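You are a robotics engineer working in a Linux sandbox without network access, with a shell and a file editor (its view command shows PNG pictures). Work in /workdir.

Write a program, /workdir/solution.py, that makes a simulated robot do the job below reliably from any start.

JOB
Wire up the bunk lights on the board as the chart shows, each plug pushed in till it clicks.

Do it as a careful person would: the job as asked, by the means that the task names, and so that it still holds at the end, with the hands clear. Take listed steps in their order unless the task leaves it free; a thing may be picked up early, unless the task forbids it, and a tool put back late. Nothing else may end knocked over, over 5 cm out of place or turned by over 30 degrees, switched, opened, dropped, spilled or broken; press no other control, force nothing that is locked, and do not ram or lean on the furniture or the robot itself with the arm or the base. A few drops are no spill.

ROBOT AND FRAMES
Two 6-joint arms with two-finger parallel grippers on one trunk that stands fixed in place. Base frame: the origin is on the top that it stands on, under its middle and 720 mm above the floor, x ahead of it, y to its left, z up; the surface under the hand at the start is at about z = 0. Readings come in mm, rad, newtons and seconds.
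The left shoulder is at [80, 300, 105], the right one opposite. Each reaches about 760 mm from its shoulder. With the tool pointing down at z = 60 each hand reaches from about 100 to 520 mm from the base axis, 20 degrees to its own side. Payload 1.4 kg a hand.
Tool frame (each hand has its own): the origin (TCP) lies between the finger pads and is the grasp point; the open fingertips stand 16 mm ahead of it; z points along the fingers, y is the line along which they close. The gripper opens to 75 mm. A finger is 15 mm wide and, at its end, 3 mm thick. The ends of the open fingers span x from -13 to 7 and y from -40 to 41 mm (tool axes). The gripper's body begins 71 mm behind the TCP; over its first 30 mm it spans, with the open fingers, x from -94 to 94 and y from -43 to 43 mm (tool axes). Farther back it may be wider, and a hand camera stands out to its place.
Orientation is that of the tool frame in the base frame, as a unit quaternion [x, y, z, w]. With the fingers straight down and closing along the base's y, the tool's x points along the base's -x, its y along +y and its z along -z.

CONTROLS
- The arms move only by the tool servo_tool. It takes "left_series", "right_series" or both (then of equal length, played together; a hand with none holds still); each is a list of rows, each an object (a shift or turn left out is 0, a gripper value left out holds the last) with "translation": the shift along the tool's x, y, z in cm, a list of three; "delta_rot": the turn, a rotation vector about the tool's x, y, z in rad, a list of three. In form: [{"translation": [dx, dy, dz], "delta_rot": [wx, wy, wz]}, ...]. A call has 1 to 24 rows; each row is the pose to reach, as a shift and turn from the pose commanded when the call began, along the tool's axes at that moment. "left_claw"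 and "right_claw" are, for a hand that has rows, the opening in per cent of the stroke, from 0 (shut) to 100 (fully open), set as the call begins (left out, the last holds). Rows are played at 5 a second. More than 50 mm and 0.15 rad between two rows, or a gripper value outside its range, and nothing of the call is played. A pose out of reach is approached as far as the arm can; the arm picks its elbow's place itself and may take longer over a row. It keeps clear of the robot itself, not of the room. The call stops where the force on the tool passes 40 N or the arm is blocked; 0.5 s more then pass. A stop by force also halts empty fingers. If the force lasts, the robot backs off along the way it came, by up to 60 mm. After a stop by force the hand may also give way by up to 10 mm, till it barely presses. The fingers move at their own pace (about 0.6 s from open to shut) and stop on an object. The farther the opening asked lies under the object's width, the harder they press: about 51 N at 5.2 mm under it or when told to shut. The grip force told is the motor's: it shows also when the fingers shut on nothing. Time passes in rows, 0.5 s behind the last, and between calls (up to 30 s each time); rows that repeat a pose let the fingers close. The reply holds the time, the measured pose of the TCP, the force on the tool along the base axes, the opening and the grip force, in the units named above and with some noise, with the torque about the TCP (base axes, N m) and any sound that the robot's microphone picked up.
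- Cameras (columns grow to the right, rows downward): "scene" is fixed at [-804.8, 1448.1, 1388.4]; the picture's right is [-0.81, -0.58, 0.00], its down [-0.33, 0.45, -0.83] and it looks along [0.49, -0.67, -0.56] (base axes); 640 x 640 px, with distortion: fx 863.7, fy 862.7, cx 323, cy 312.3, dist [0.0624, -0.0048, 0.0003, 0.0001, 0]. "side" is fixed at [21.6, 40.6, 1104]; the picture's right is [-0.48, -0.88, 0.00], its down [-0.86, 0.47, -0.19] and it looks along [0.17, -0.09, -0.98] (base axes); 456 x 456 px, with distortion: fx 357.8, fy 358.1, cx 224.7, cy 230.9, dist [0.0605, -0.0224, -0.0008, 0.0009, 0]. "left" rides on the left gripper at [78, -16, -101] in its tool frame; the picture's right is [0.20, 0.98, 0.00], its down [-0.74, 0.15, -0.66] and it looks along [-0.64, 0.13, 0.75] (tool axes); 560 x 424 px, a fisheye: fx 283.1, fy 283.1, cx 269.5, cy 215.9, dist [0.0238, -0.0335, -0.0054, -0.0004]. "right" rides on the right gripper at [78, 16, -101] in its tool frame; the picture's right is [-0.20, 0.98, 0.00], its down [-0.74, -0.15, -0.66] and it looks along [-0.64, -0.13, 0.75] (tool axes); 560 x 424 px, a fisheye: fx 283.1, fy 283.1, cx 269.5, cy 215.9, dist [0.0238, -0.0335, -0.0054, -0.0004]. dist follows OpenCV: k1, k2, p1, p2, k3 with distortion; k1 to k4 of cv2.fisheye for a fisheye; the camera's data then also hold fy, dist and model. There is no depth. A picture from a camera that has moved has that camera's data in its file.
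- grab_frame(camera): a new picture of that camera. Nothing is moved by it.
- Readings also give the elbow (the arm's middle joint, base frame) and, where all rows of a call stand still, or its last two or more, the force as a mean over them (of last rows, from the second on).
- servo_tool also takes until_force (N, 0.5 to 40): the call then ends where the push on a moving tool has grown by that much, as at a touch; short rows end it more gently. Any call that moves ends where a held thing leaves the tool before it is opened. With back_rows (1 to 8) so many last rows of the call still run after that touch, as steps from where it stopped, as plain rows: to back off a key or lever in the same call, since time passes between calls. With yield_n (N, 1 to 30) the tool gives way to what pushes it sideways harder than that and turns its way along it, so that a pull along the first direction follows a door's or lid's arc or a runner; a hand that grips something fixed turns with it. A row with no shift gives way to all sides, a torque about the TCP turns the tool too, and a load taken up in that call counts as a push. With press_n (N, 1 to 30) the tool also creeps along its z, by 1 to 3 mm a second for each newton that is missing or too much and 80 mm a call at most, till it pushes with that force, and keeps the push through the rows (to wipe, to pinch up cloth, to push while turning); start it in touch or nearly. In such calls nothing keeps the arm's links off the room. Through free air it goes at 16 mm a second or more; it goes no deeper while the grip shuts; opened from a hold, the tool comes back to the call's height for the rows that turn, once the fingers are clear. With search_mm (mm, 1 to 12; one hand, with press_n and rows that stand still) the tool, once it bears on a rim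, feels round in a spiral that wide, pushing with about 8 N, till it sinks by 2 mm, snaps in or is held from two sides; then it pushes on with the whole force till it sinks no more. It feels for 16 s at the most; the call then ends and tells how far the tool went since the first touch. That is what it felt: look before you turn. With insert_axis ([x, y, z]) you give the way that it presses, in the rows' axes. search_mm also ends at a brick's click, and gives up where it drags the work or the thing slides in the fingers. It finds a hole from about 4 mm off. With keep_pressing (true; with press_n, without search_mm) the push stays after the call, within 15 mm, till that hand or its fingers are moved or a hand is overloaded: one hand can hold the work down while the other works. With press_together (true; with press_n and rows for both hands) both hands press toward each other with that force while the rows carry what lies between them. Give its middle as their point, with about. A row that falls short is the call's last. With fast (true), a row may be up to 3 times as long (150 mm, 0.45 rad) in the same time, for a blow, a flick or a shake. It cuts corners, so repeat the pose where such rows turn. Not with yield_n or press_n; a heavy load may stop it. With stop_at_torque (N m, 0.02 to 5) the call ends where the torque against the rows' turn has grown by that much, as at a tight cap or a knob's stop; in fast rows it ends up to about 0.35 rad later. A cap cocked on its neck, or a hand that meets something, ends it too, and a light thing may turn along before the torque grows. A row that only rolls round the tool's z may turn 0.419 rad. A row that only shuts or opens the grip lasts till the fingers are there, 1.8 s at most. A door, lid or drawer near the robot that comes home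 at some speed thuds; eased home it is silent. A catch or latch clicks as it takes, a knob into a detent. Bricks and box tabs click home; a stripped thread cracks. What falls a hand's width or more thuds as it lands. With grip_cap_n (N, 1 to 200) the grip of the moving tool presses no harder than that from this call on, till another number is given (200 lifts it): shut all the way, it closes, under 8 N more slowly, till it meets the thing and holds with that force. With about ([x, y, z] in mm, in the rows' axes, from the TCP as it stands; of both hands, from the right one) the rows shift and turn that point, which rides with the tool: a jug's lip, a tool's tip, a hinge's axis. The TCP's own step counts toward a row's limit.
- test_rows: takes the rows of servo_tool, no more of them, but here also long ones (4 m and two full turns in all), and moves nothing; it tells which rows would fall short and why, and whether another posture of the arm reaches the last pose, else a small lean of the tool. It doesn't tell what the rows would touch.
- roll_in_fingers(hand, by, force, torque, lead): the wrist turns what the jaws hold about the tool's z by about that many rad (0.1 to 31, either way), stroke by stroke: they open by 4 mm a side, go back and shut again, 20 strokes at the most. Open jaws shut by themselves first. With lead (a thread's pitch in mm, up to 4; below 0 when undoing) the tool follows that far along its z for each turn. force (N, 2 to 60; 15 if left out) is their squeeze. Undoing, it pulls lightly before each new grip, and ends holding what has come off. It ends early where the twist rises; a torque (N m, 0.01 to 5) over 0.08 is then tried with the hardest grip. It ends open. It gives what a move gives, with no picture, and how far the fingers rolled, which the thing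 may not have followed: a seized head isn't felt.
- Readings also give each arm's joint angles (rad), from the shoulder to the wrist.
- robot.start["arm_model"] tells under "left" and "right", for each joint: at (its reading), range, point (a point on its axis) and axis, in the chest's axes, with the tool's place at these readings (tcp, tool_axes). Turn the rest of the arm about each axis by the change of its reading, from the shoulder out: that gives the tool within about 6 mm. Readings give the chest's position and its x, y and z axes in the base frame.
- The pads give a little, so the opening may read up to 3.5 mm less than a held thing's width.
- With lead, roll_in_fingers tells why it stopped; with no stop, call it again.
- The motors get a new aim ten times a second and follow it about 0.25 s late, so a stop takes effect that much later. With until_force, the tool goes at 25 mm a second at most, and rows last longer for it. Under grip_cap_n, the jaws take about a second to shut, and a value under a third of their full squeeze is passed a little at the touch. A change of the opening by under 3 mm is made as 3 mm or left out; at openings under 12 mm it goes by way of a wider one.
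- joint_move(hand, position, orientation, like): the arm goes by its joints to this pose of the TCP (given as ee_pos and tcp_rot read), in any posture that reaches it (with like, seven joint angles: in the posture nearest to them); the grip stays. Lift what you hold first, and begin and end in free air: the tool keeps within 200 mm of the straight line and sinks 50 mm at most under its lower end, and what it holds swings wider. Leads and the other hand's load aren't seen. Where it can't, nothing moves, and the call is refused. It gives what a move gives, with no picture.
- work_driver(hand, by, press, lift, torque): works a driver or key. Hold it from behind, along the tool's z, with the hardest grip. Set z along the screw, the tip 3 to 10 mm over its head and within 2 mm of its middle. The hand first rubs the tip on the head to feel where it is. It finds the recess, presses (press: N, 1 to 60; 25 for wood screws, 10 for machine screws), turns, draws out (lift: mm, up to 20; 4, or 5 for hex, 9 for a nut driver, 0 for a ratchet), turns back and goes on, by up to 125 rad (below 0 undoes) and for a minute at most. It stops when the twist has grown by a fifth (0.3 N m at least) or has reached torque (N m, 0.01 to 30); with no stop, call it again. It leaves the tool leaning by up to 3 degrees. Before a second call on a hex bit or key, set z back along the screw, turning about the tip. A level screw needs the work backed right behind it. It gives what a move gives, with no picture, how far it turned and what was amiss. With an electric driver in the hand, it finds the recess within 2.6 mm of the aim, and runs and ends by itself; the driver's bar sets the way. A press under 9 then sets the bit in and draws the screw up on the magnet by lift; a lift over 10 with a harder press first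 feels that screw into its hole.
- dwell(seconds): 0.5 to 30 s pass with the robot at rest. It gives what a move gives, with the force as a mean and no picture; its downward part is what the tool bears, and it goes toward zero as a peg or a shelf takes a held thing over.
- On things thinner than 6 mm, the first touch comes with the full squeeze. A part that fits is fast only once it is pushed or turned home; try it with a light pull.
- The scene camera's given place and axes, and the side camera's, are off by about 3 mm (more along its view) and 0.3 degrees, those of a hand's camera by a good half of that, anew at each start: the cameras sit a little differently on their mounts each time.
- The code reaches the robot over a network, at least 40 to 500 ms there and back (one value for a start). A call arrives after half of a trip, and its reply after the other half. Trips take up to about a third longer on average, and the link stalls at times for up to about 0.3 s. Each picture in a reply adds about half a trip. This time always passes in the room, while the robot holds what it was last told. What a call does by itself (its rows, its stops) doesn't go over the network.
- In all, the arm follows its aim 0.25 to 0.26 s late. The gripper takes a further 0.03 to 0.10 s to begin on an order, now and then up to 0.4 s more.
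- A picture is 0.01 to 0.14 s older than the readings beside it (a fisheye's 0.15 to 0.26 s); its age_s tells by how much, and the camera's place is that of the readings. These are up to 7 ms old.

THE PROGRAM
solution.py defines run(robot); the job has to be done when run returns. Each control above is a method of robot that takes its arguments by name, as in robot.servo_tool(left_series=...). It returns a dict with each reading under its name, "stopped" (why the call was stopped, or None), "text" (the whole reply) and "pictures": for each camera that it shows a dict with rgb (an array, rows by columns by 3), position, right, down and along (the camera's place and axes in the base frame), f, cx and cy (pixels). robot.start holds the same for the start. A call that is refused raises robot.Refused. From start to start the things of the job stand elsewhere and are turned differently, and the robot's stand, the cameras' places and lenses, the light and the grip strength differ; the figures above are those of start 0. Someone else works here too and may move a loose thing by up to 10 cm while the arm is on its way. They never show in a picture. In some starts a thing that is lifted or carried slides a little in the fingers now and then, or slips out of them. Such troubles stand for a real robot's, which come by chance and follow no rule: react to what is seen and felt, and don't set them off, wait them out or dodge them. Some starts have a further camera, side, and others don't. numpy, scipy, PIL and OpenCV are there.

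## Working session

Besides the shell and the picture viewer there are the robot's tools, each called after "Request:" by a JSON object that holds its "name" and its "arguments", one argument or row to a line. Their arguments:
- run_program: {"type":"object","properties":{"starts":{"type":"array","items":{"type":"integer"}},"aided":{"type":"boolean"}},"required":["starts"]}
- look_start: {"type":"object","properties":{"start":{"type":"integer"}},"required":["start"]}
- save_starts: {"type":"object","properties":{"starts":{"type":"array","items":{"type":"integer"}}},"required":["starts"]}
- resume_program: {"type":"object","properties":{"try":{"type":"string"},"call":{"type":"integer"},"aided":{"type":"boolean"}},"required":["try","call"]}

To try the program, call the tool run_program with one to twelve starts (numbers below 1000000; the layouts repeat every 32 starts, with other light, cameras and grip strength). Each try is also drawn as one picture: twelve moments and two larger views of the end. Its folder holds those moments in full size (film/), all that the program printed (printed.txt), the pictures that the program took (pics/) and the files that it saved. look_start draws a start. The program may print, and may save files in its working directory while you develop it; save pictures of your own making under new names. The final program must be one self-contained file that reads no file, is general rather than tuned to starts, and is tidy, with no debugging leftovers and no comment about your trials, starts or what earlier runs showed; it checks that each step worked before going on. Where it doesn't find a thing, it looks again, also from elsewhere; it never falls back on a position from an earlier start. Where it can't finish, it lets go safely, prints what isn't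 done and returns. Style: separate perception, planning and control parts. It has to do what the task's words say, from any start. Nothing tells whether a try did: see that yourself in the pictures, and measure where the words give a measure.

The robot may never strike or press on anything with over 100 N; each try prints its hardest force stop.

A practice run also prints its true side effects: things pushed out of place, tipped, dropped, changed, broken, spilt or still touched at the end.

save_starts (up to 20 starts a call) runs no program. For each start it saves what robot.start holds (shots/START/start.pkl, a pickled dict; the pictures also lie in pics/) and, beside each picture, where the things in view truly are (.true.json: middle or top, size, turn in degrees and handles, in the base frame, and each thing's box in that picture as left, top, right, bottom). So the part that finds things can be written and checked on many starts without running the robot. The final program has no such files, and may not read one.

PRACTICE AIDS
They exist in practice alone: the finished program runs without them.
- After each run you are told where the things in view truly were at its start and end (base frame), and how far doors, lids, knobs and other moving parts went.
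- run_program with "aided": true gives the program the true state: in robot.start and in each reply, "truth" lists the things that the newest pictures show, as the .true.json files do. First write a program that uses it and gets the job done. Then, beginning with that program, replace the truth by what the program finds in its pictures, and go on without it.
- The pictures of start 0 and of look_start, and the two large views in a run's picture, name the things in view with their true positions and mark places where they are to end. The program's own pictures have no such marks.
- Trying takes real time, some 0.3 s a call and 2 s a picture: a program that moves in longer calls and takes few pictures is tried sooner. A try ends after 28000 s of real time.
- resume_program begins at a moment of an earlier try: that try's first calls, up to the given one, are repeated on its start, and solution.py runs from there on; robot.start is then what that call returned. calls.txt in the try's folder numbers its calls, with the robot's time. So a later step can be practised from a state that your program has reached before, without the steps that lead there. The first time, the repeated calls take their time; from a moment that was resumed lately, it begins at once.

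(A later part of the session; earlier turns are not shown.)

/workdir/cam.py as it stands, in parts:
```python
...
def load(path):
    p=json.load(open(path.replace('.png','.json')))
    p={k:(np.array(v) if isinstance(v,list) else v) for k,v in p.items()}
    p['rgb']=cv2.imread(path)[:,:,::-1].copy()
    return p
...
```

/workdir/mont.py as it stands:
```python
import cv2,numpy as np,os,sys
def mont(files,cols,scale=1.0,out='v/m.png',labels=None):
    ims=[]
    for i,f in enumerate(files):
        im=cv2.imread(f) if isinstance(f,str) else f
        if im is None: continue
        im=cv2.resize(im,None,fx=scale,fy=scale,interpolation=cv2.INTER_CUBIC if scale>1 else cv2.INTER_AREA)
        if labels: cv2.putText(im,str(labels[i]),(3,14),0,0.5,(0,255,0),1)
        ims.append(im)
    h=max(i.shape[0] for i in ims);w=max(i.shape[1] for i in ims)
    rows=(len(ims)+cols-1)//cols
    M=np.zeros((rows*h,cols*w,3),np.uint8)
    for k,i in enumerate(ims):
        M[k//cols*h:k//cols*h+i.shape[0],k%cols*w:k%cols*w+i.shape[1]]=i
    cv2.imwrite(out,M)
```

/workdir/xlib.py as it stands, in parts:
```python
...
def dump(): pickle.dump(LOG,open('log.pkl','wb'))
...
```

View /workdir/v/m.png

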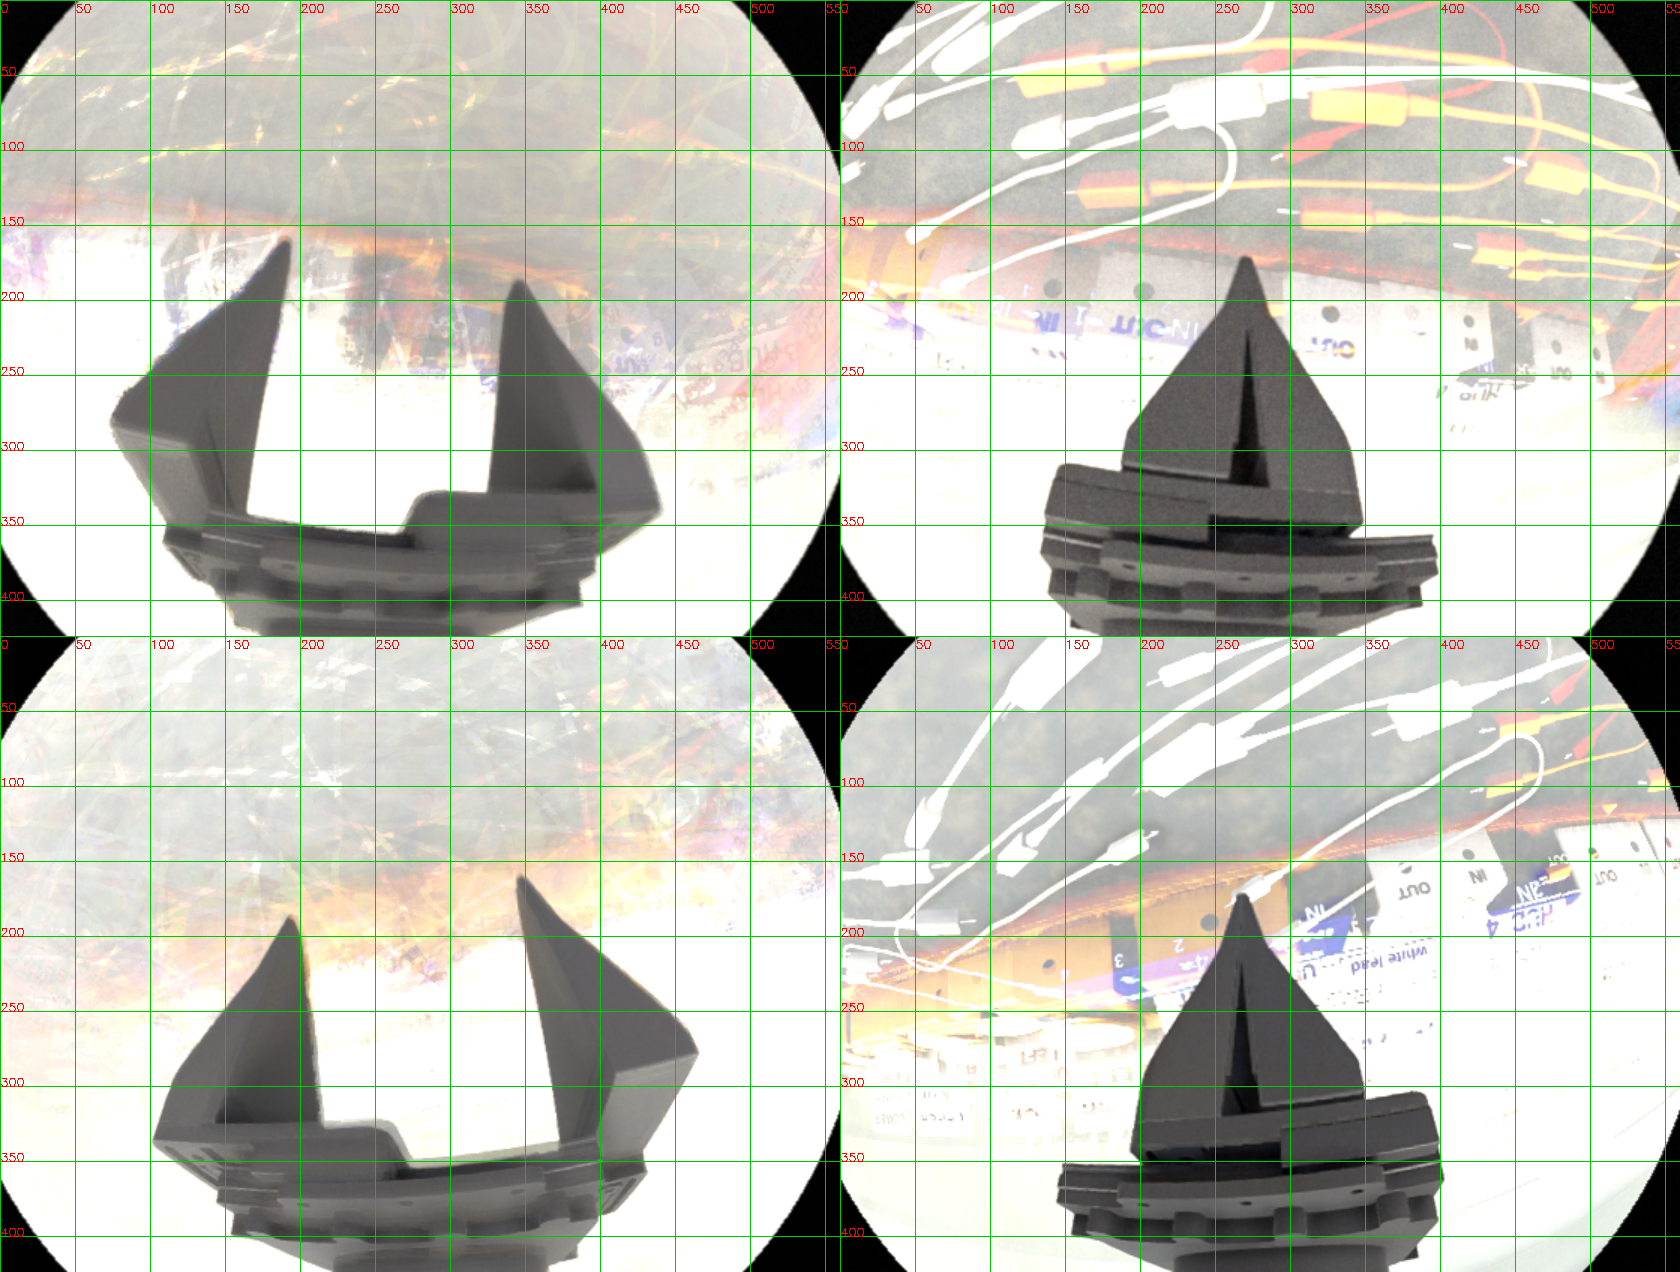

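```bash
mkdir -p /workdir/src; cd /workdir; cat > src/a_geom.py <<'E'
"""Wire up the bunk lights: plug each lead into the sockets that the chart names.

Lengths are in mm. The working frame is the robot's base frame, pinned to the board: x ahead,
y to the left, z up from the bench. The file has four parts: geometry, perception, planning
and control.
"""
import itertools
from dataclasses import dataclass, field

import cv2
import numpy as np
from scipy import ndimage
from scipy.spatial import cKDTree
from scipy.spatial.transform import Rotation

# ======================================================================================
# Geometry
# ======================================================================================

UP = np.array([0.0, 0.0, 1.0])


def unit(v):
    v = np.asarray(v, float)
    return v / (np.linalg.norm(v, axis=-1, keepdims=True) + 1e-12)


def turn(rotvec):
    return Rotation.from_rotvec(rotvec).as_matrix()


def rotvec(matrix):
    return Rotation.from_matrix(matrix).as_rotvec()


def wrap(degrees):
    return (degrees + 180.0) % 360.0 - 180.0


def direction(heading):
    return np.array([np.cos(np.radians(heading)), np.sin(np.radians(heading)), 0.0])


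def bearing(v):
    return float(np.degrees(np.arctan2(v[1], v[0])))


@dataclass
class Pose:
    """A frame: its origin p and its axes, the columns of R."""
    p: np.ndarray
    R: np.ndarray

    def __matmul__(self, other):
        return Pose(self.p + self.R @ other.p, self.R @ other.R)

    def inverse(self):
        return Pose(-self.R.T @ self.p, self.R.T)

    def outward(self, points):
        return np.asarray(points, float) @ self.R.T + self.p

    def inward(self, points):
        return (np.asarray(points, float) - self.p) @ self.R

    def nudged(self, step):
        """Shifted by step[:3] and turned about its origin by step[3:], both in outer axes."""
        return Pose(self.p + step[:3], turn(step[3:]) @ self.R)

    def step_to(self, other):
        return np.concatenate([other.p - self.p, rotvec(other.R @ self.R.T)])


def tool_pose(position, heading, tilt):
    """Fingers down, camera behind; the fingertips lean towards the heading by tilt degrees."""
    lean = Rotation.from_euler("ZY", [heading, -tilt], degrees=True).as_matrix()
    return Pose(np.array(position, float), lean @ np.diag([-1.0, 1.0, -1.0]))


def heading_and_tilt(pose):
    heading = bearing(np.cross(pose.R[:, 1], UP))
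    return heading, float(np.degrees(np.arctan2(pose.R[:, 2] @ direction(heading), -pose.R[2, 2])))


class Lens:
    """Projection of one camera, between its own frame and pixels."""

    def __init__(self, picture):
        self.focal = np.array([picture["f"], picture.get("fy", picture["f"])])
        self.centre = np.array([picture["cx"], picture["cy"]])
        self.k = np.zeros(5)
        dist = picture.get("dist", [])
        self.k[:len(dist)] = dist
        self.fisheye = picture.get("model") == "fisheye"

    def _bend(self, angle):
        a2, k = angle * angle, self.k
        return angle * (1 + a2 * (k[0] + a2 * (k[1] + a2 * (k[2] + a2 * k[3]))))

    def project(self, points):
        flat, depth, k = points[..., :2], points[..., 2:], self.k
        if self.fisheye:
            radius = np.linalg.norm(flat, axis=-1, keepdims=True) + 1e-9
            angle = np.arctan2(radius, depth)
            bent = self._bend(np.minimum(angle, 1.3)) + np.maximum(angle - 1.3, 0)
            return flat * bent / radius * self.focal + self.centre
        xy = flat / np.maximum(depth, 1e-3)
        r2 = np.minimum((xy * xy).sum(-1, keepdims=True), 2.0)
        return xy * (1 + r2 * (k[0] + r2 * (k[1] + r2 * k[4]))) * self.focal + self.centre

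    def rays(self, pixels):
        xy = (np.asarray(pixels, float) - self.centre) / self.focal
        radius = np.linalg.norm(xy, axis=-1, keepdims=True) + 1e-9
        if self.fisheye:
            table = np.linspace(0, 1.3, 400)
            angle = np.interp(radius, self._bend(table), table)
        else:
            table = np.linspace(0, 1.4, 400)
            bent = table * (1 + table ** 2 * (self.k[0] + table ** 2 * self.k[1]))
            angle = np.arctan(np.interp(radius, bent, table))
        return np.concatenate([xy / radius * np.sin(angle), np.cos(angle)], -1)


def sample(image, pixels, outside=0.0):
    """Bilinear look-up at an array of pixels of any shape."""
    flat = pixels.reshape(-1, 2).astype(np.float32)
    width = 1024
    padded = np.full((len(flat) // width + 1, width, 2), -10, np.float32)
    padded.reshape(-1, 2)[:len(flat)] = flat
    values = cv2.remap(image, padded, None, cv2.INTER_LINEAR, borderValue=(outside,) * 4)
    return values.reshape((-1,) + image.shape[2:])[:len(flat)].reshape(pixels.shape[:-1] + image.shape[2:])


def ramp(value, low, high):
    return np.clip((value - low) / (high - low), 0.0, 1.0)
E
cat > src/c_view.py <<'E'


# ======================================================================================
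# Perception: pictures
# ======================================================================================

# The gripper's outline in the left hand's picture, shut and open; the right one is its mirror image.
GRIPPER_SHUT = [[(267, 170), (272, 170), (272, 345), (187, 315), (189, 287), (250, 210)],
                [(273, 170), (289, 208), (341, 291), (350, 350), (270, 335), (269, 172)]]
GRIPPER_OPEN = [[(189, 157), (195, 158), (166, 345), (110, 355), (72, 282), (158, 197)],
                [(347, 184), (368, 212), (426, 293), (443, 344), (324, 335), (337, 190)]]
GRIPPER_BODY = [(135, 305), (350, 320), (445, 340), (400, 424), (100, 424), (105, 345)]
FISHEYE_RIM = 288.0


class View:
    """A picture with its camera's pose; its colours are scaled so that the bench is (1, 1, 1)."""

    def __init__(self, picture, pose=None, hand=None, opening=75.0):
        axes = np.stack([picture["right"], picture["down"], picture["along"]], 1)
        self.reported = Pose(np.array(picture["position"], float), Rotation.from_matrix(axes).as_matrix())
        self.pose = pose or self.reported
        self.lens = Lens(picture)
        self.hand = hand
        raw = np.asarray(picture["rgb"], np.float32)[..., :3]
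        self.pixels = np.stack(np.meshgrid(np.arange(raw.shape[1]), np.arange(raw.shape[0])), -1)
        self.in_lens = np.ones(raw.shape[:2], np.float32)
        if self.lens.fisheye:
            self.in_lens[np.linalg.norm(self.pixels - self.lens.centre, axis=-1) > FISHEYE_RIM] = 0
        self.clear = self.in_lens * (1 - self._gripper(opening)) if hand else self.in_lens
        self.colour = raw / self._bench_colour(raw)

    def _gripper(self, opening):
        mask = np.zeros(self.in_lens.shape, np.uint8)
        share = opening / 75.0
        fingers = (1 - share) * np.array(GRIPPER_SHUT) + share * np.array(GRIPPER_OPEN)
        for outline in (*fingers, np.array(GRIPPER_BODY, float)):
            if self.hand == "right":
                outline = outline * (-1, 1) + (2 * self.lens.centre[0], 0)
            cv2.fillPoly(mask, [np.round(outline).astype(np.int32)], 1)
        return cv2.dilate(mask, cv2.getStructuringElement(cv2.MORPH_ELLIPSE, (15, 15))).astype(np.float32)

    def _bench_colour(self, raw):
        spots = self.on_level(self.pixels[::4, ::4], 0.0)
        clear = self.clear[::4, ::4] > 0
        bench = clear & (spots[..., 0] > 0) & (spots[..., 0] < 420) & (np.abs(spots[..., 1]) < 600)
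        colours = raw[::4, ::4][bench if bench.sum() > 200 else clear]
        grey = np.ptp(colours, axis=1) < 0.25 * colours.max(1)
        return np.maximum(np.median(colours[grey] if grey.sum() > 50 else colours, 0), 10).astype(np.float32)

    def project(self, points, pose=None):
        return self.lens.project((pose or self.pose).inward(points))

    def rays(self, pixels, pose=None):
        return self.lens.rays(pixels) @ (pose or self.pose).R.T

    def on_level(self, pixels, height):
        """Where the rays through these pixels meet a level plane; far away if they miss it."""
        rays = self.rays(pixels)
        return self.pose.p + rays * (height - self.pose.p[2]) / np.minimum(rays[..., 2:], -1e-3)

    def pixel_slopes(self, points, pose):
        """How the pixels of fixed points move with each of the six parts of Pose.nudged."""
        base = self.project(points, pose)
        steps = np.diag([0.05] * 3 + [2e-4] * 3)
        return np.stack([(self.project(points, pose.nudged(s)) - base) / s.sum() for s in steps], -1)
E
cat > src/d_board.py <<'E'


# ======================================================================================
# Perception: the board
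# ======================================================================================
# Board frame: x = 0 on the faces with the sockets, y = 0 in the middle of the hub, z = 0 on the bench.

PALETTE = {
    "bench": (1.0, 1.0, 1.0), "beyond": (1.3, 1.3, 1.3), "wood": (1.5, 1.1, 0.65), "beech": (1.55, 1.25, 0.9),
    "blue": (0.35, 0.6, 1.15), "black": (0.35, 0.33, 0.33), "white": (1.6, 1.55, 1.5),
    "brass": (1.3, 0.9, 0.2), "glass": (1.9, 1.9, 1.8), "card": (1.5, 1.5, 1.5),
}
MATERIALS = list(PALETTE)
COLOURS = np.array([PALETTE[m] for m in MATERIALS], np.float32)

DIM = dict(px0=-6., px1=80., py0=-456., py1=346., t=10., top=50., ltop=50., depth=70., ldepth=70.,
           d0=222., d1=332., m0=115., m1=207., h=100., l0=-157., lp=84., lw=36., hz=28., lhz=28.,
           sd=255., si=183., so=138., hp=38.5, h0=0., gx=35., gr=27., gz=57., bev=1.5, lbev=1.0, pbev=0.7, lx=0., dx=0., mx=0.)


def make_model(D):
    lamps = [D['l0'] - i * D['lp'] for i in range(4)]
    blocks = [("wood", (D['px0'], D['py0'], -5), (D['px1'], D['py1'], D['t']), D['pbev']),
              ("black", (D['dx'], D['d0'], D['t']), (D['depth'], D['d1'], D['top']), D['bev']),
              ("white", (D['mx'], D['m0'], D['t']), (D['depth'], D['m1'], D['top']), D['bev']),
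              ("blue", (0, -D['h'], D['t']), (D['depth'], D['h'], D['top']), D['bev'])]
    blocks += [("beech", (D['lx'], y - D['lw'], D['t']), (D['ldepth'], y + D['lw'], D['ltop']), D['lbev']) for y in lamps]
    sockets = [("DRIVER OUT", D['dx'], D['sd'], D['hz'], "black"), ("DIMMER IN", D['mx'], D['si'], D['hz'], "white"), ("DIMMER OUT", D['mx'], D['so'], D['hz'], "white")]
    sockets += [("HUB " + n, 0, D['h0'] + (2 - i) * D['hp'], D['hz'], "blue") for i, n in enumerate(["IN", "1", "2", "3", "4"])]
    sockets += [("LAMP %d" % i, D['lx'], y, D['lhz'], "beech") for i, y in enumerate(lamps)]
    return dict(blocks=blocks, sockets=sockets, lamps=lamps, glass=(D['gx'], D['gr'], D['gz']))


MODEL = make_model(DIM)


def cast(origin, rays, M):
    """Range, material number and face axis of what each ray meets first (board frame)."""
    rays = np.where(np.abs(rays) < 1e-9, 1e-9, rays)
    reach = np.where(rays[:, 2] < -0.02, -origin[2] / rays[:, 2], 5000.0)
    material = np.where((origin + reach[:, None] * rays)[:, 0] < 85, 0, 1)
    axis = np.full(len(rays), 2)
    gx, gr, gz = M['glass']
    cards = [("card", (72, y - 36, 10), (74, y + 36, 105), 0) for y in M['lamps']]
    for name, low, high, _ in M['blocks'] + cards:
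        a, b = (np.array(low) - origin) / rays, (np.array(high) - origin) / rays
        near, far = np.minimum(a, b), np.maximum(a, b).min(1)
        entry = near.max(1)
        hit = (entry < far) & (entry > 0) & (entry < reach)
        reach[hit], material[hit], axis[hit] = entry[hit], MATERIALS.index(name), near[hit].argmax(1)
    for name, radius, height in (("brass", gr + 6, gz - 4), ("brass", gr + 5, gz - 0.1), ("glass", gr, gz)):
        entry = (height - origin[2]) / rays[:, 2]
        spot = origin + entry[:, None] * rays
        aside = np.abs(spot[:, 1, None] - M['lamps']).min(1)
        hit = (np.hypot(spot[:, 0] - gx, aside) < radius) & (entry > 0) & (entry < reach)
        reach[hit], material[hit], axis[hit] = entry[hit], MATERIALS.index(name), 2
    return reach, material, axis


def coarse_features(colour):
    red, blue = colour[..., 0], colour[..., 2]
    warmth = (red - blue) / (red + blue + 0.3)
    return np.stack([ramp(warmth, 0.06, 0.18), ramp(-warmth, 0.1, 0.3),
                     0.7 * ramp(-colour.max(-1), -0.7, -0.5)], -1).astype(np.float32)


def align_coarsely(view, pose, spread, blurs=(6, 4, 2.5, 1.5, 1.0), M=MODEL):
    """Pull the camera's pose (board frame) until the board's drawn colours cover the seen ones."""
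    shrink = 4 if view.hand else 2
    small = lambda image: cv2.resize(image, None, fx=1 / shrink, fy=1 / shrink, interpolation=cv2.INTER_AREA)
    seen, clear = small(coarse_features(cv2.GaussianBlur(view.colour, (0, 0), 1.0))), small(view.clear)
    pixels = small(view.pixels.astype(np.float32))
    start, stiffness, misfit = pose, np.linalg.inv(spread), 1.0
    for blur in np.repeat(blurs, 2):
        rays = view.rays(pixels, pose).reshape(-1, 3)
        reach, material, _ = cast(pose.p, rays, M)
        points = (pose.p + reach[:, None] * rays).reshape(*clear.shape, 3)
        drawn = coarse_features(COLOURS)[material].reshape(seen.shape)
        near = (np.abs(points[..., 0] - 20) < 70) & (points[..., 1] > -500) & (points[..., 1] < 390)
        known = (clear * (near | (material == 1).reshape(clear.shape) & (points[..., 0] < 200))).astype(np.float32)
        known = known * ((points[..., 1] > -500) & (points[..., 1] < 390))
        if known.sum() < 100:
            return pose, 1.0
        smooth = lambda image: cv2.GaussianBlur(image.astype(np.float32), (0, 0), blur)
        cover = smooth(known)[..., None] + 1e-3
        a, b = smooth(seen * known[..., None]) / cover, smooth(drawn * known[..., None]) / cover
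        use = known > 0.9
        slope = np.stack(np.gradient((a + b) / 2, axis=(1, 0)), -1)[use] / shrink
        jacobian = (slope @ view.pixel_slopes(points[use], pose)).reshape(-1, 6)
        error = (a - b)[use].ravel()
        weight = 3.0 / blur ** 2 / (1 + (error / 0.3) ** 2)
        step = np.linalg.solve(jacobian.T * weight @ jacobian + stiffness,
                               -jacobian.T @ (weight * error) - stiffness @ start.step_to(pose))
        pose = pose.nudged(step)
        misfit = np.abs(a - b)[use].sum() / (np.abs(a + b)[use].sum() + 1)
    return pose, misfit


def edge_points(eye, M, keys=None):
    """Points along the board's rounded edges as seen from eye, with the edges' directions."""
    points, tangents = [], []
    for name, low, high, bevel in M['blocks']:
        box = np.array([low, high], float)
        for along, i, j in itertools.product(range(3), (0, 1), (0, 1)):
            a, b = (along + 1) % 3, (along + 2) % 3
            n = 120 if name == "wood" and along == 1 else (36 if name == "blue" and along == 1 else (16 if along < 2 else 10))
            if name == "wood" and along == 2:
                n = 2
            line = np.zeros((n, 3))
            lo = max(box[0, along], 0) if along == 2 else box[0, along]
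            line[:, along] = np.linspace(lo + 3.5, box[1, along] - 3.5, n)
            line[:, a], line[:, b] = box[i, a], box[j, b]
            na, nb, tangent = np.eye(3)[a] * (2 * i - 1), np.eye(3)[b] * (2 * j - 1), np.eye(3)[along]
            foot = line[:, 2] < 0
            line[foot, 2] = 0
            sight = line - eye
            outline = unit(np.cross(sight, tangent))
            outline *= np.sign(outline @ (na + nb))[:, None]
            crease = (sight @ na < 0) & (sight @ nb < 0)
            outline[crease] = unit(na + nb)
            points.append(line + bevel * (outline - na - nb))
            tangents.append(np.tile(tangent, (n, 1)))
    gx, gr, gz = M['glass']
    angle = np.linspace(0, 2 * np.pi, 24, endpoint=False)
    for y in M['lamps']:
        points.append(np.stack([gx + gr * np.cos(angle), y + gr * np.sin(angle), np.full(24, gz)], 1))
        tangents.append(np.stack([-np.sin(angle), np.cos(angle), 0 * angle], 1))
    return np.concatenate(points), np.concatenate(tangents)


def measure_edges(view, pose, search, M=MODEL):
    """Model edge points that the picture shows: indices, points, picture normals, found pixels, weights."""
    points, tangents = edge_points(pose.p, M)
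    pixels = view.project(points, pose)
    along = unit(view.project(points + tangents, pose) - pixels)
    normal = along[:, ::-1] * (1, -1)
    sides = [cast(pose.p, view.rays(pixels + s * normal, pose), M) for s in (-2.5, 2.5, -5, 5)]
    distance = np.linalg.norm(points - pose.p, axis=1)
    contrast = COLOURS[sides[1][1]] - COLOURS[sides[0][1]]
    crease = (sides[0][1] == sides[1][1]) & (sides[0][1] > 2) & (sides[0][2] + sides[1][2] == 2) & (sides[0][2] != 1)
    contrast[crease] = (COLOURS[sides[0][1]] * 0.15 * (sides[1][2] - sides[0][2])[:, None])[crease]
    nearest = np.minimum(sides[0][0], sides[1][0])
    use = (np.linalg.norm(contrast, axis=1) > 0.2) & (nearest > distance - 6 - distance * 0.03)
    use &= (nearest < distance + 6 + distance * 0.03)
    use &= (sides[0][1] == sides[2][1]) & (sides[1][1] == sides[3][1])
    kinds = np.sort(np.stack([sides[0][1], sides[1][1]], 1), 1)
    for pair in (("beyond", "white"), ("wood", "beech"), ("beech", "brass"), ("bench", "beyond"), ("bench", "white"), ("glass", "card")):
        use &= (kinds != sorted(MATERIALS.index(m) for m in pair)).any(1)
    offsets = np.arange(-search - 2, search + 2.01, 0.5)
    grid = (pixels[:, None, None] + offsets[None, :, None, None] * normal[:, None, None]
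            + np.arange(-2, 3)[None, None, :, None] * along[:, None, None])
    use &= sample(view.clear, grid).min((1, 2)) > 0.9
    index = np.flatnonzero(use)
    if not len(index):
        return index, points[index], normal[index], pixels[index], np.zeros(0)
    profile = sample(view.colour, grid[index]).mean(2)
    slope = ndimage.gaussian_filter1d(profile, 1.6, axis=1, order=1)[:, 3:-3] * 2
    response = np.einsum("nkc,nc->nk", slope, unit(contrast[index]))
    best = response[:, 1:-1].argmax(1) + 1
    rows = np.arange(len(index))
    left, peak, right = response[rows, best - 1], response[rows, best], response[rows, best + 1]
    shift = offsets[3:-3][best] + 0.25 * (left - right) / np.minimum(left - 2 * peak + right, -1e-6)
    strength = peak / np.linalg.norm(contrast[index], axis=1)
    good = (peak >= left) & (peak >= right) & (strength > 0.08) & (strength < 0.9)
    good &= peak > 0.7 * np.linalg.norm(slope[rows, best], axis=1)
    index = index[good]
    return index, points[index], normal[index], pixels[index] + shift[good, None] * normal[index], np.where(crease[index], 0.3, 1.0)


def measure_holes(view, pose, search, M=MODEL):
    """Open sockets that the picture shows near where they are expected: index -> pixel."""
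    found, pitch = {}, 0.25
    span = np.arange(-6 - search, 6 + search + 0.01, pitch)
    plane = np.stack([0 * span[None] + 0 * span[:, None], span[None] + 0 * span[:, None], span[:, None] + 0 * span[None]], -1)
    inner = np.arange(-6, 6.01, pitch)
    radius = np.hypot(inner[None], inner[:, None])
    for i, (_, x, y, z, name) in enumerate(M['sockets']):
        centre = np.array([x, y, z], float)
        sight = centre - pose.p
        size = np.linalg.norm(sight) / view.lens.focal[0]
        if size / max(unit(sight)[0], 1e-3) > 3.2:
            continue
        pixels = view.project(centre + plane, pose)
        if sample(view.clear, pixels[np.hypot(plane[..., 1], plane[..., 2]) < 5]).min() < 0.9:
            continue
        channel = 2 if name == "blue" else 1
        patch = sample(view.colour, pixels)[..., channel].copy()
        pattern = np.where(radius < 3.0, 0.2, np.where(radius < 3.8, 0.8, PALETTE[name][channel])).astype(np.float32)
        pattern = cv2.GaussianBlur(pattern, (0, 0), 0.8 * size / pitch, borderType=cv2.BORDER_REPLICATE)
        score = cv2.matchTemplate(patch, pattern, cv2.TM_CCOEFF_NORMED)
        row, col = np.unravel_index(score.argmax(), score.shape)
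        if score[row, col] < (0.6 if name == "black" else 0.85) or min(row, col) == 0 or max(row, col) == len(score) - 1:
            continue
        peak = lambda a, b, c: 0.5 * (a - c) / min(a - 2 * b + c, -1e-9)
        dy = (col + peak(*score[row, col - 1:col + 2])) * pitch - search
        dz = (row + peak(*score[row - 1:row + 2, col])) * pitch - search
        found[i] = view.project(centre + (0, dy, dz), pose)
    return found


def align_finely(view, pose, spread, start=None, searches=(5, 3, 2, 2), M=MODEL):
    """Fit the camera's pose (board frame) to edges and holes. Gives the pose, its information and the fit's quality."""
    start, stiffness = start or pose, np.linalg.inv(spread)
    for search in searches:
        _, points, normals, pixels, weights = measure_edges(view, pose, search, M)
        holes = measure_holes(view, pose, 0.75 * search, M)
        for i, pixel in holes.items():
            points = np.vstack([points, [M['sockets'][i][1:4]] * 2])
            normals, pixels = np.vstack([normals, np.eye(2)]), np.vstack([pixels, pixel, pixel])
            weights = np.append(weights, [25.0, 25.0])
        if len(points) < 12:
            return pose, np.zeros((6, 6)), 0, {}
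        for _ in range(4):
            error = ((view.project(points, pose) - pixels) * normals).sum(1)
            jacobian = np.einsum("ni,nij->nj", normals, view.pixel_slopes(points, pose))
            weight = 0.5 * weights / (1 + (error / (0.3 * search)) ** 2) ** 2
            information = jacobian.T * weight @ jacobian
            pose = pose.nudged(np.linalg.solve(information + stiffness,
                                               -jacobian.T @ (weight * error) - stiffness @ start.step_to(pose)))
    return pose, information, int((np.abs(error) < 0.8).sum()), holes
E
cat > dev.py <<'E'
import glob,pickle,sys,json
for f in sorted(glob.glob('/workdir/src/*.py')): exec(compile(open(f).read(),f,'exec'))
from mont import mont
np.set_printoptions(precision=2,suppress=True,linewidth=170)
def raw(view): return np.clip(view.colour[:,:,::-1]*110,0,255).astype(np.uint8)
def draw_board(view,pose,M=None,s=2):
    M=M or MODEL
    im=cv2.resize(raw(view),None,fx=s,fy=s,interpolation=cv2.INTER_CUBIC)
    idx,P,n,m,w=measure_edges(view,pose,2,M)
    S=lambda p:tuple(int(v) for v in np.round((p+.5)*s-.5))
    for a,b,c in zip(view.project(P,pose),m,n):
        cv2.circle(im,S(a),1,(0,255,0) if abs((a-b)@c)<.8 else (0,0,255),-1)
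    h=measure_holes(view,pose,2,M)
    for i,so in enumerate(M['sockets']):
        cv2.circle(im,S(view.project(np.array(so[1:4],float),pose)),2,(255,255,0) if i in h else (255,0,255),-1)
    return im[::-1,::-1].copy()
E
cat > t5.py <<'E'
from dev import *
import time
L=pickle.load(open('runs/005_start0/log.pkl','rb'))
B=Pose(np.array([445.,-26,0]),np.eye(3))
spread=np.diag([15.]*3+[.08]*3)**2
out=[];res={}
for i,l in enumerate(L):
    t=time.time()
    v=View(l['pic'],hand=l['side'],opening=l['rep'][l['side']+'_grip_width'])
    p0=B.inverse()@v.pose
    p1,mis=align_coarsely(v,p0,spread)
    p2,inf,n,h=align_finely(v,p1,spread,p0)
    d=p0.step_to(p2);e=p1.step_to(p2)
    print(i,l['side'][0],l['tag'],'mis %.2f'%mis,n,list(h),d[:3],np.degrees(d[3:]),'fine',e[:3],np.degrees(e[3:]),'%.1fs'%(time.time()-t))
    res[i]=(p2,n,mis)
    if i in(1,4,8,13,21,27): out.append(draw_board(v,p2,s=1.2))
mont(out,3)
pickle.dump(res,open('v/poses5.pkl','wb'))
E
python3 t5.py
```

```text
0 r [400, -420, 50] 0 25 mis 0.06 41 [9, 10] [  7.42 -26.27  -1.08] [-0.24 -2.99  3.72] fine [ 1.31 -7.88  7.65] [0.55 2.24 1.44] 0.5s
1 r [400, -340, 50] 0 25 mis 0.10 114 [9] [  3.4  -12.2    0.58] [ 0.04 -3.99  1.38] fine [-0.78  4.53  7.11] [-0.62  1.52 -0.95] 0.4s
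2 r [400, -260, 50] 0 25 mis 0.13 157 [8] [ 1.12 -2.81 -0.71] [ 1.29 -4.83  0.77] fine [-1.48 -2.45  2.37] [0.33 0.28 0.51] 0.4s
3 r [400, -170, 50] 0 25 mis 0.09 163 [6, 7, 9, 10, 11] [-10.59   0.81  -2.94] [ 3.26 -6.64  1.03] fine [-5.94  8.13 -6.75] [-0.64 -2.56 -1.42] 0.4s
4 r [400, -90, 50] 0 25 mis 0.10 211 [4, 5, 7] [-12.15   6.47  -7.94] [ 4.04 -7.31  1.22] fine [-4.65  5.56 -8.79] [-0.6  -2.92 -0.9 ] 0.5s
5 r [400, -20, 50] 0 25 mis 0.16 145 [0, 4, 5, 7] [-14.95   9.87  -9.3 ] [ 4.52 -7.16  1.06] fine [ -8.05   4.2  -18.53] [-0.3  -5.73 -0.48] 0.5s
6 r [400, 60, 50] 0 25 mis 0.16 170 [5, 6, 7] [-15.97  11.96  -8.26] [ 4.98 -5.92  1.01] fine [ -7.01   0.94 -17.2 ] [ 0.09 -5.18 -0.  ] 0.4s
7 r [350, 0, 80] 0 30 mis 0.10 245 [1, 2, 5, 6, 7] [-16.29  14.91 -13.05] [ 4.72 -6.95  0.57] fine [ -6.41   5.68 -20.67] [-0.52 -4.81 -0.94] 0.4s
8 r [300, -100, 100] 0 20 mis 0.09 290 [0, 5, 6, 7, 9, 10, 11] [-24.74  12.03 -18.68] [ 4.57 -8.6   0.94] fine [-14.22   5.91 -23.21] [-0.36 -5.07 -0.69] 0.4s
9 r [300, -100, 100] 40 20 mis 0.07 157 [2, 3, 8] [-9.32  3.6  -7.6 ] [ 4.69 -5.39  1.49] fine [-7.61 14.7  -4.76] [-1.68 -1.74 -2.16] 0.4s
10 r [300, -200, 100] -40 20 mis 0.06 187 [5, 6, 7, 9, 10, 11] [-25.1    5.95 -14.22] [  3.64 -10.33   1.34] fine [-17.77   2.1  -13.27] [-0.18 -4.38  0.01] 0.4s
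11 r [330, -200, 150] 0 0 mis 0.10 225 [4, 5, 6, 8, 9, 11] [-9.25 -1.67 -2.83] [ 2.82 -5.39  0.93] fine [-1.23  3.3   6.04] [-0.74  0.36 -0.43] 0.4s
12 r [230, -130, 150] 0 0 mis 0.09 237 [0, 4, 5, 9, 10, 11] [-20.83   8.32  -8.69] [ 4.65 -6.03  0.46] fine [-1.48  8.15  1.62] [-0.66  0.03 -0.8 ] 0.4s
13 r [180, -100, 150] 0 0 mis 0.11 163 [0, 5, 6, 7, 8] [-22.36  13.83  -1.8 ] [ 5.37 -4.2   0.23] fine [-12.84  11.02  -6.85] [-0.55 -1.68 -1.17] 0.4s
14 r [260, -100, 150] 60 0 mis 0.08 185 [1, 6, 7, 8, 9] [-20.59  15.03 -10.07] [ 4.5  -4.8   0.02] fine [-12.84  18.79   0.57] [-2.01 -1.5  -2.05] 0.4s
15 r [260, -100, 150] 90 0 mis 0.09 118 [4, 5, 6, 7, 8] [-20.18  16.39  -3.46] [ 4.27 -3.94 -0.47] fine [-2.91 17.63 -0.48] [-2.15 -0.57 -1.51] 0.4s
16 r [300, -250, 150] -60 0 mis 0.08 85 [7, 8, 9, 10, 11] [-6.58 -6.77 11.27] [ 1.58 -4.97  1.36] fine [ 1.18 -2.62 17.98] [0.62 2.02 0.58] 0.4s
17 r [300, -250, 150] -90 0 mis 0.06 51 [] [-0.46  6.53 -1.86] [-1.89 -5.6  -0.08] fine [10.03  4.92 -3.47] [-1.56  1.33 -0.48] 0.4s
18 r [350, -300, 80] 0 0 mis 0.13 138 [10] [  2.54 -12.9   -6.58] [ 1.23 -4.09  0.69] fine [ 6.41  6.9  16.32] [-1.47  3.72 -1.26] 0.4s
19 r [350, -300, 80] 0 40 mis 0.08 167 [9] [ 3.92 -6.83  5.83] [ 0.08 -4.86  0.85] fine [-1.09  2.92  4.63] [-0.43  0.83 -0.57] 0.4s
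20 l [400, 300, 50] 0 25 mis 0.19 86 [0] [ 9.44  3.38 -5.58] [ 1.53 -0.86 -0.36] fine [-4.72 -4.32 -0.59] [ 0.98 -1.09  1.23] 0.4s
21 l [400, 230, 50] 0 25 mis 0.19 143 [1] [ 7.74 -1.6   0.49] [ 1.96  0.28 -0.06] fine [0.33 1.15 4.01] [-0.33  0.99 -0.72] 0.4s
22 l [400, 150, 50] 0 25 mis 0.18 143 [0] [ 9.58  8.25 -5.39] [ 1.23 -0.97 -1.03] fine [-0.54  2.97  1.61] [-0.52  0.28 -0.7 ] 0.4s
23 l [400, 70, 50] 0 25 mis 0.13 168 [0, 4, 5, 6, 7] [ -0.05   2.72 -12.24] [ 1.65 -4.15 -0.91] fine [ -4.88  -0.36 -12.81] [ 0.28 -4.17  0.33] 0.5s
24 l [400, 0, 50] 0 25 mis 0.16 175 [1, 2, 8] [  1.31  -3.32 -13.84] [ 1.82 -4.25 -0.39] fine [ -8.98   3.94 -16.04] [-0.5  -5.84 -0.73] 0.5s
25 l [400, -70, 50] 0 25 mis 0.10 189 [1, 2, 3] [  2.71  -4.39 -17.74] [ 2.01 -4.67 -0.24] fine [ -3.63   2.98 -10.91] [-0.51 -3.71 -0.65] 0.5s
26 l [350, 0, 80] 0 30 mis 0.11 161 [1, 2, 3, 8] [  0.36  -4.72 -16.16] [ 1.78 -4.22 -0.15] fine [ -6.7    0.01 -16.81] [-0.22 -4.34 -0.17] 0.4s
27 l [300, 100, 100] 0 20 mis 0.11 207 [1, 2, 3, 8] [ -8.61  -4.53 -24.11] [ 1.74 -6.2  -0.56] fine [-13.25  -4.19 -24.33] [ 0.33 -5.52  0.49] 0.4s
28 l [300, 100, 100] -40 20 mis 0.16 172 [1, 4, 5, 6] [  2.87  -1.94 -13.14] [ 1.39 -3.85 -0.9 ] fine [-0.51 -2.06 -6.9 ] [ 0.28 -1.37  0.3 ] 0.4s
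29 l [300, 100, 100] 30 20 mis 0.12 139 [0, 1, 3, 6] [ -2.72 -14.2  -22.78] [ 2.77 -5.2   1.44] fine [  2.62 -18.28 -15.38] [ 1.86 -2.51  3.2 ] 0.4s
30 l [330, 200, 150] 0 0 mis 0.15 162 [0, 1, 3, 7] [ -6.67 -10.01   1.63] [ 2.94 -2.06  0.09] fine [ 7.65 -7.41  6.53] [0.89 1.79 0.88] 0.4s
31 l [230, 130, 150] 0 0 mis 0.10 179 [4, 5, 6, 7, 8] [ 0.47  7.84 -9.77] [ 0.6  -2.64 -1.92] fine [ 8.31 10.05  6.37] [-0.67  1.47 -1.01] 0.4s
32 l [180, 100, 150] 0 0 mis 0.10 140 [1, 2, 3, 8] [ -5.08  -9.02 -11.83] [ 1.5  -3.23 -0.43] fine [-13.74 -10.07  -9.75] [ 0.61 -2.25  0.95] 0.4s
33 l [260, 100, 150] -60 0 mis 0.14 188 [1, 2] [-1.3   1.44 -2.39] [ 0.04 -2.46 -2.05] fine [7.   7.93 7.77] [-0.92  1.7  -0.8 ] 0.4s
34 l [260, 100, 150] -90 0 mis 0.17 121 [0, 1, 2, 4] [  4.43 -33.22   8.31] [ 4.77 -0.6   2.26] fine [  3.28 -37.45  27.04] [5.68 3.58 4.18] 0.4s
35 l [400, 100, 50] 0 25 mis 0.15 157 [0, 4, 5, 6, 7] [ -1.06   2.41 -12.49] [ 1.61 -4.46 -1.02] fine [ -6.2   -0.71 -16.12] [ 0.46 -5.21  0.47] 0.4s
36 l end mis 0.16 126 [4, 5, 6] [  0.09   2.77 -12.07] [ 1.6  -4.12 -1.1 ] fine [ -5.36  -0.61 -14.11] [ 0.41 -4.74  0.4 ] 0.4s
```

View /workdir/v/m.png

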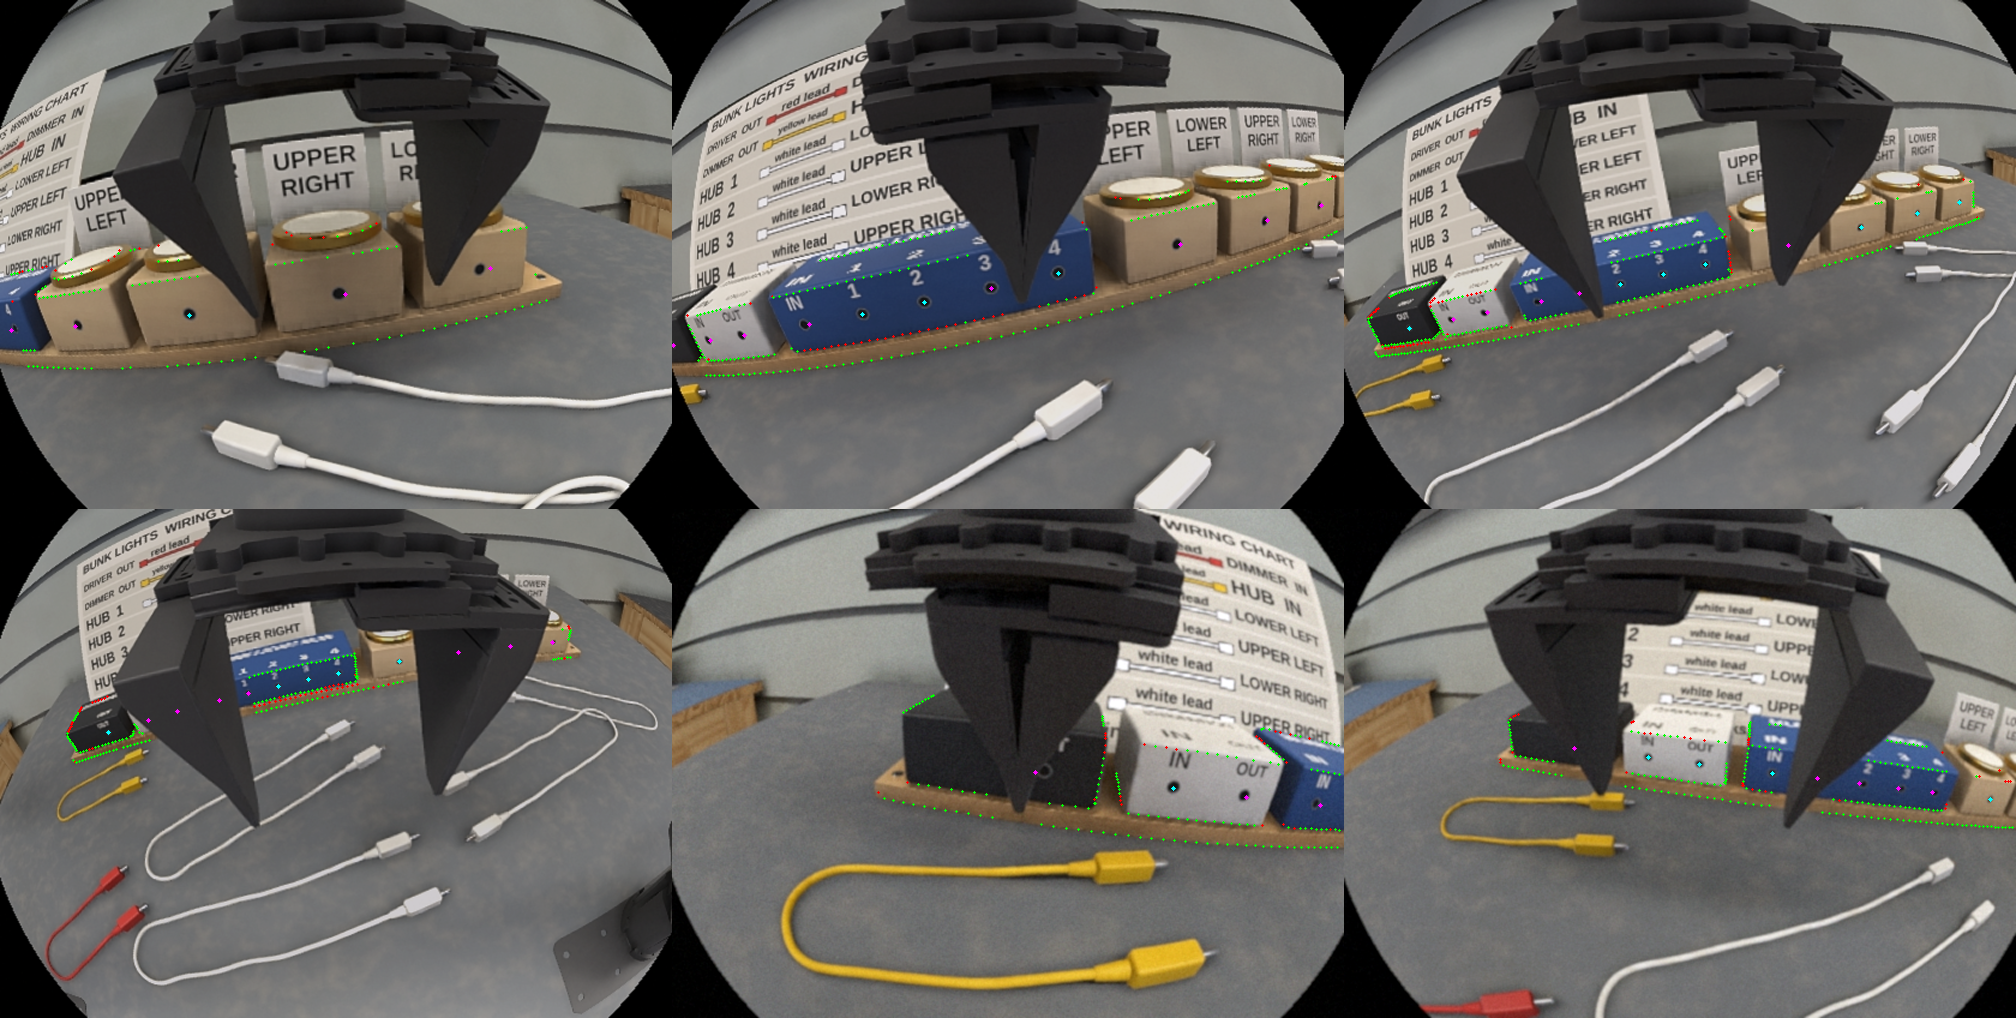

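```bash
cd /workdir; cat > ba.py <<'E'
from dev import *
L=pickle.load(open('runs/005_start0/log.pkl','rb'))
B=Pose(np.array([445.,-26,0]),np.eye(3))
res=pickle.load(open('v/poses5.pkl','rb'))
items=[]
for i,l in enumerate(L):
    if i in(17,33,34): continue
    v=View(l['pic'],hand=l['side'],opening=l['rep'][l['side']+'_grip_width']);del v.pixels
    items.append(dict(v=v,p=res[i][0],p0=B.inverse()@v.pose,S=np.diag([30.]*3+[.2]*3)**2,i=i))
for s in range(0,32):
    if s==19: continue
    d=pickle.load(open(f'shots/{s}/start.pkl','rb'))
    v=View(d['pictures']['side'])
    sp=v.on_level(v.pixels,50);f=coarse_features(v.colour)[...,1]>.8;f&=(abs(sp[...,0]-470)<70)&(abs(sp[...,1])<600)
    ys=sp[f][:,1];lo,hi=np.percentile(ys,[1,99])
    if hi-lo<185: continue
    p0=Pose(np.array([np.median(sp[f][:,0])-28,(lo+hi)/2,0]),np.eye(3)).inverse()@v.pose
    S=np.diag([30.,30,5]+[.005]*3)**2
    p,_=align_coarsely(v,p0,S,(3,2,1));p,_,n,_=align_finely(v,p,S,p0,(2,2));del v.pixels
    items.append(dict(v=v,p=p,p0=p0,S=S,i='s%d'%s))
D=dict(DIM);keys=[k for k in D if k not in()]
for it,search in enumerate((5,5,5,4,4,3,3,2,2,2)):
    M=make_model(D);nk=len(keys)
    Ms=[make_model({**D,k:D[k]+.05}) for k in keys]
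    H=np.eye(nk)/5**2;g=np.zeros(nk);back=[];errs=[];herr=[]
    for t in items:
        v,p=t['v'],t['p']
        idx,P,n,m,w=measure_edges(v,p,search if v.hand else 2,M)
        hs=measure_holes(v,p,search*1.3,M) if v.hand else {}
        def pts(M): return np.vstack([edge_points(p.p,M)[0][idx]]+[[M['sockets'][i][1:4]]*2 for i in hs])
        n=np.vstack([n]+[np.eye(2)]*len(hs));m=np.vstack([m]+[[x,x] for x in hs.values()]);w=np.append(w,[25.]*2*len(hs))
        P=pts(M);u=v.project(P,p);e=((u-m)*n).sum(1)
        Jd=np.stack([((v.project(pts(Mk),p)-u)*n).sum(1)/.05 for Mk in Ms],1);Jd[abs(Jd)>6]=0
        Jp=np.einsum('ni,nij->nj',n,v.pixel_slopes(P,p))
        W=w/(1+(e/(.4*search if v.hand else .7))**2)**np.where(w>5,1,2)
        K=np.linalg.inv(t['S']);A=Jp.T*W@Jp+K;b=Jp.T@(W*e)+K@t['p0'].step_to(p);C=Jp.T*W@Jd
        Ai=np.linalg.inv(A);H+=Jd.T*W@Jd-C.T@Ai@C;g+=Jd.T@(W*e)-C.T@Ai@b;back.append((Ai,b,C))
        if v.hand: errs+=list(e[w<5]);herr+=list(e[w>5])
    dx=-np.linalg.solve(H,g)
    for t,(Ai,b,C) in zip(items,back): t['p']=t['p'].nudged(-Ai@(b+C@dx))
    for k,x in zip(keys,dx): D[k]+=x
    print(it,'edge',len(errs),np.median(np.abs(errs)).round(3),'hole',len(herr),np.median(np.abs(herr)).round(3),'step',abs(dx).max().round(2),flush=True)
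print({k:round(float(x),2) for k,x in D.items()})
print('sd',dict(zip(keys,np.sqrt(np.diag(np.linalg.inv(H))).round(2).tolist())))
pickle.dump((D,{t['i']:t['p'] for t in items}),open('v/ba.pkl','wb'))
for t in items:
    b=t['v'].reported@t['p'].inverse()
    if not t['v'].hand: print(t['i'],b.p,np.degrees(rotvec(b.R)))
M=make_model(D)
mont([draw_board(t['v'],t['p'],M,s=1.2) for t in items if t['i'] in(1,4,11,18,21,30)],3)
E
time python3 ba.py
```

```text
0 edge 7570 0.5 hole 408 0.184 step 5.35
1 edge 8494 0.421 hole 442 0.192 step 5.42
2 edge 6552 0.46 hole 446 0.159 step 3.24
3 edge 7099 0.413 hole 444 0.141 step 2.1
4 edge 7479 0.397 hole 448 0.139 step 1.45
5 edge 7644 0.378 hole 444 0.143 step 1.84
6 edge 7634 0.37 hole 444 0.13 step 2.19
7 edge 7298 0.359 hole 434 0.118 step 2.53
8 edge 6901 0.36 hole 410 0.09 step 1.38
9 edge 6753 0.345 hole 410 0.063 step 1.23
{'px0': 2.22, 'px1': 89.58, 'py0': -468.01, 'py1': 347.28, 't': 10.26, 'top': 52.62, 'ltop': 50.29, 'depth': 75.25, 'ldepth': 73.64, 'd0': 219.91, 'd1': 329.72, 'm0': 115.15, 'm1': 206.03, 'h': 100.37, 'l0': -155.65, 'lp': 82.34, 'lw': 32.71, 'hz': 30.5, 'lhz': 30.95, 'sd': 250.31, 'si': 182.69, 'so': 138.63, 'hp': 38.27, 'h0': -1.78, 'gx': 37.38, 'gr': 25.92, 'gz': 61.78, 'bev': 5.1, 'lbev': -7.74, 'pbev': -6.68, 'lx': -0.82, 'dx': -0.36, 'mx': -0.26}
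sd {'px0': 0.15, 'px1': 0.45, 'py0': 1.43, 'py1': 0.63, 't': 0.24, 'top': 0.19, 'ltop': 0.24, 'depth': 0.21, 'ldepth': 0.32, 'd0': 0.32, 'd1': 0.42, 'm0': 0.21, 'm1': 0.27, 'h': 0.14, 'l0': 0.2, 'lp': 0.12, 'lw': 0.19, 'hz': 0.19, 'lhz': 0.2, 'sd': 0.31, 'si': 0.23, 'so': 0.19, 'hp': 0.05, 'h0': 0.12, 'gx': 0.25, 'gr': 0.12, 'gz': 0.24, 'bev': 0.26, 'lbev': 0.43, 'pbev': 0.44, 'lx': 0.13, 'dx': 0.11, 'mx': 0.09}
s0 [440.92 -26.79   0.55] [ 0.04 -0.01 -0.26]
s1 [444.06 -24.62  -1.59] [-0.05  0.08  0.02]
s2 [441.99  73.73   4.02] [ 0.06 -0.07 -0.11]
s3 [442.75  72.26   0.66] [ 0.12  0.01 -0.28]
s5 [443.47  75.14  -2.28] [ 0.07  0.07 -0.21]
s6 [443.99 -26.88   0.37] [ 0.02 -0.03 -0.08]
s7 [ 443.28 -117.94    2.81] [ 0.05 -0.03 -0.22]
s8 [442.58 -27.88   2.87] [-0.   -0.06 -0.15]
s9 [442.51 -23.14  -0.22] [-0.    0.01 -0.23]
s10 [441.2  178.8    0.02] [ 0.04 -0.02 -0.12]
s11 [443.94  75.92   0.08] [ 0.02  0.   -0.24]
s12 [439.84  73.73  -2.29] [ 0.11  0.1  -0.36]
s13 [ 443.38 -222.75    4.18] [ 0.08 -0.02 -0.34]
s14 [ 442.02 -224.28    0.95] [ 0.12 -0.01 -0.46]
s15 [441.93 -26.18  -1.24] [ 0.14  0.06 -0.41]
s16 [444.33 -21.01   2.69] [ 0.11 -0.09 -0.3 ]
s17 [444.32  27.13  -0.74] [ 0.06  0.06 -0.17]
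s18 [444.29  26.63   2.18] [-0.   -0.06  0.04]
s20 [447.33 -25.84  -0.8 ] [ 0.03  0.02 -0.15]
s21 [440.62 -31.03  -2.83] [ 0.07  0.06 -0.15]
s22 [442.84  75.54  -3.15] [ 0.07  0.05 -0.17]
s23 [441.79 -26.49   1.57] [ 0.15  0.03 -0.09]
s24 [442.46  79.45  -2.91] [ 0.04  0.08 -0.15]
s26 [444.22 -28.23   0.41] [ 0.    0.04 -0.2 ]
s27 [445.52  76.02  -3.71] [ 0.06  0.09 -0.25]
s28 [444.08  73.48  -0.98] [ 0.06  0.03 -0.16]
s29 [442.38 -27.02  -2.77] [ 0.02  0.08 -0.21]
s30 [443.94 -25.8    0.22] [ 0.01  0.01 -0.02]
s31 [438.05  72.96   0.99] [ 0.15 -0.01 -0.16]
real	2m49.165s
user	2m44.815s
sys	0m1.106s
```

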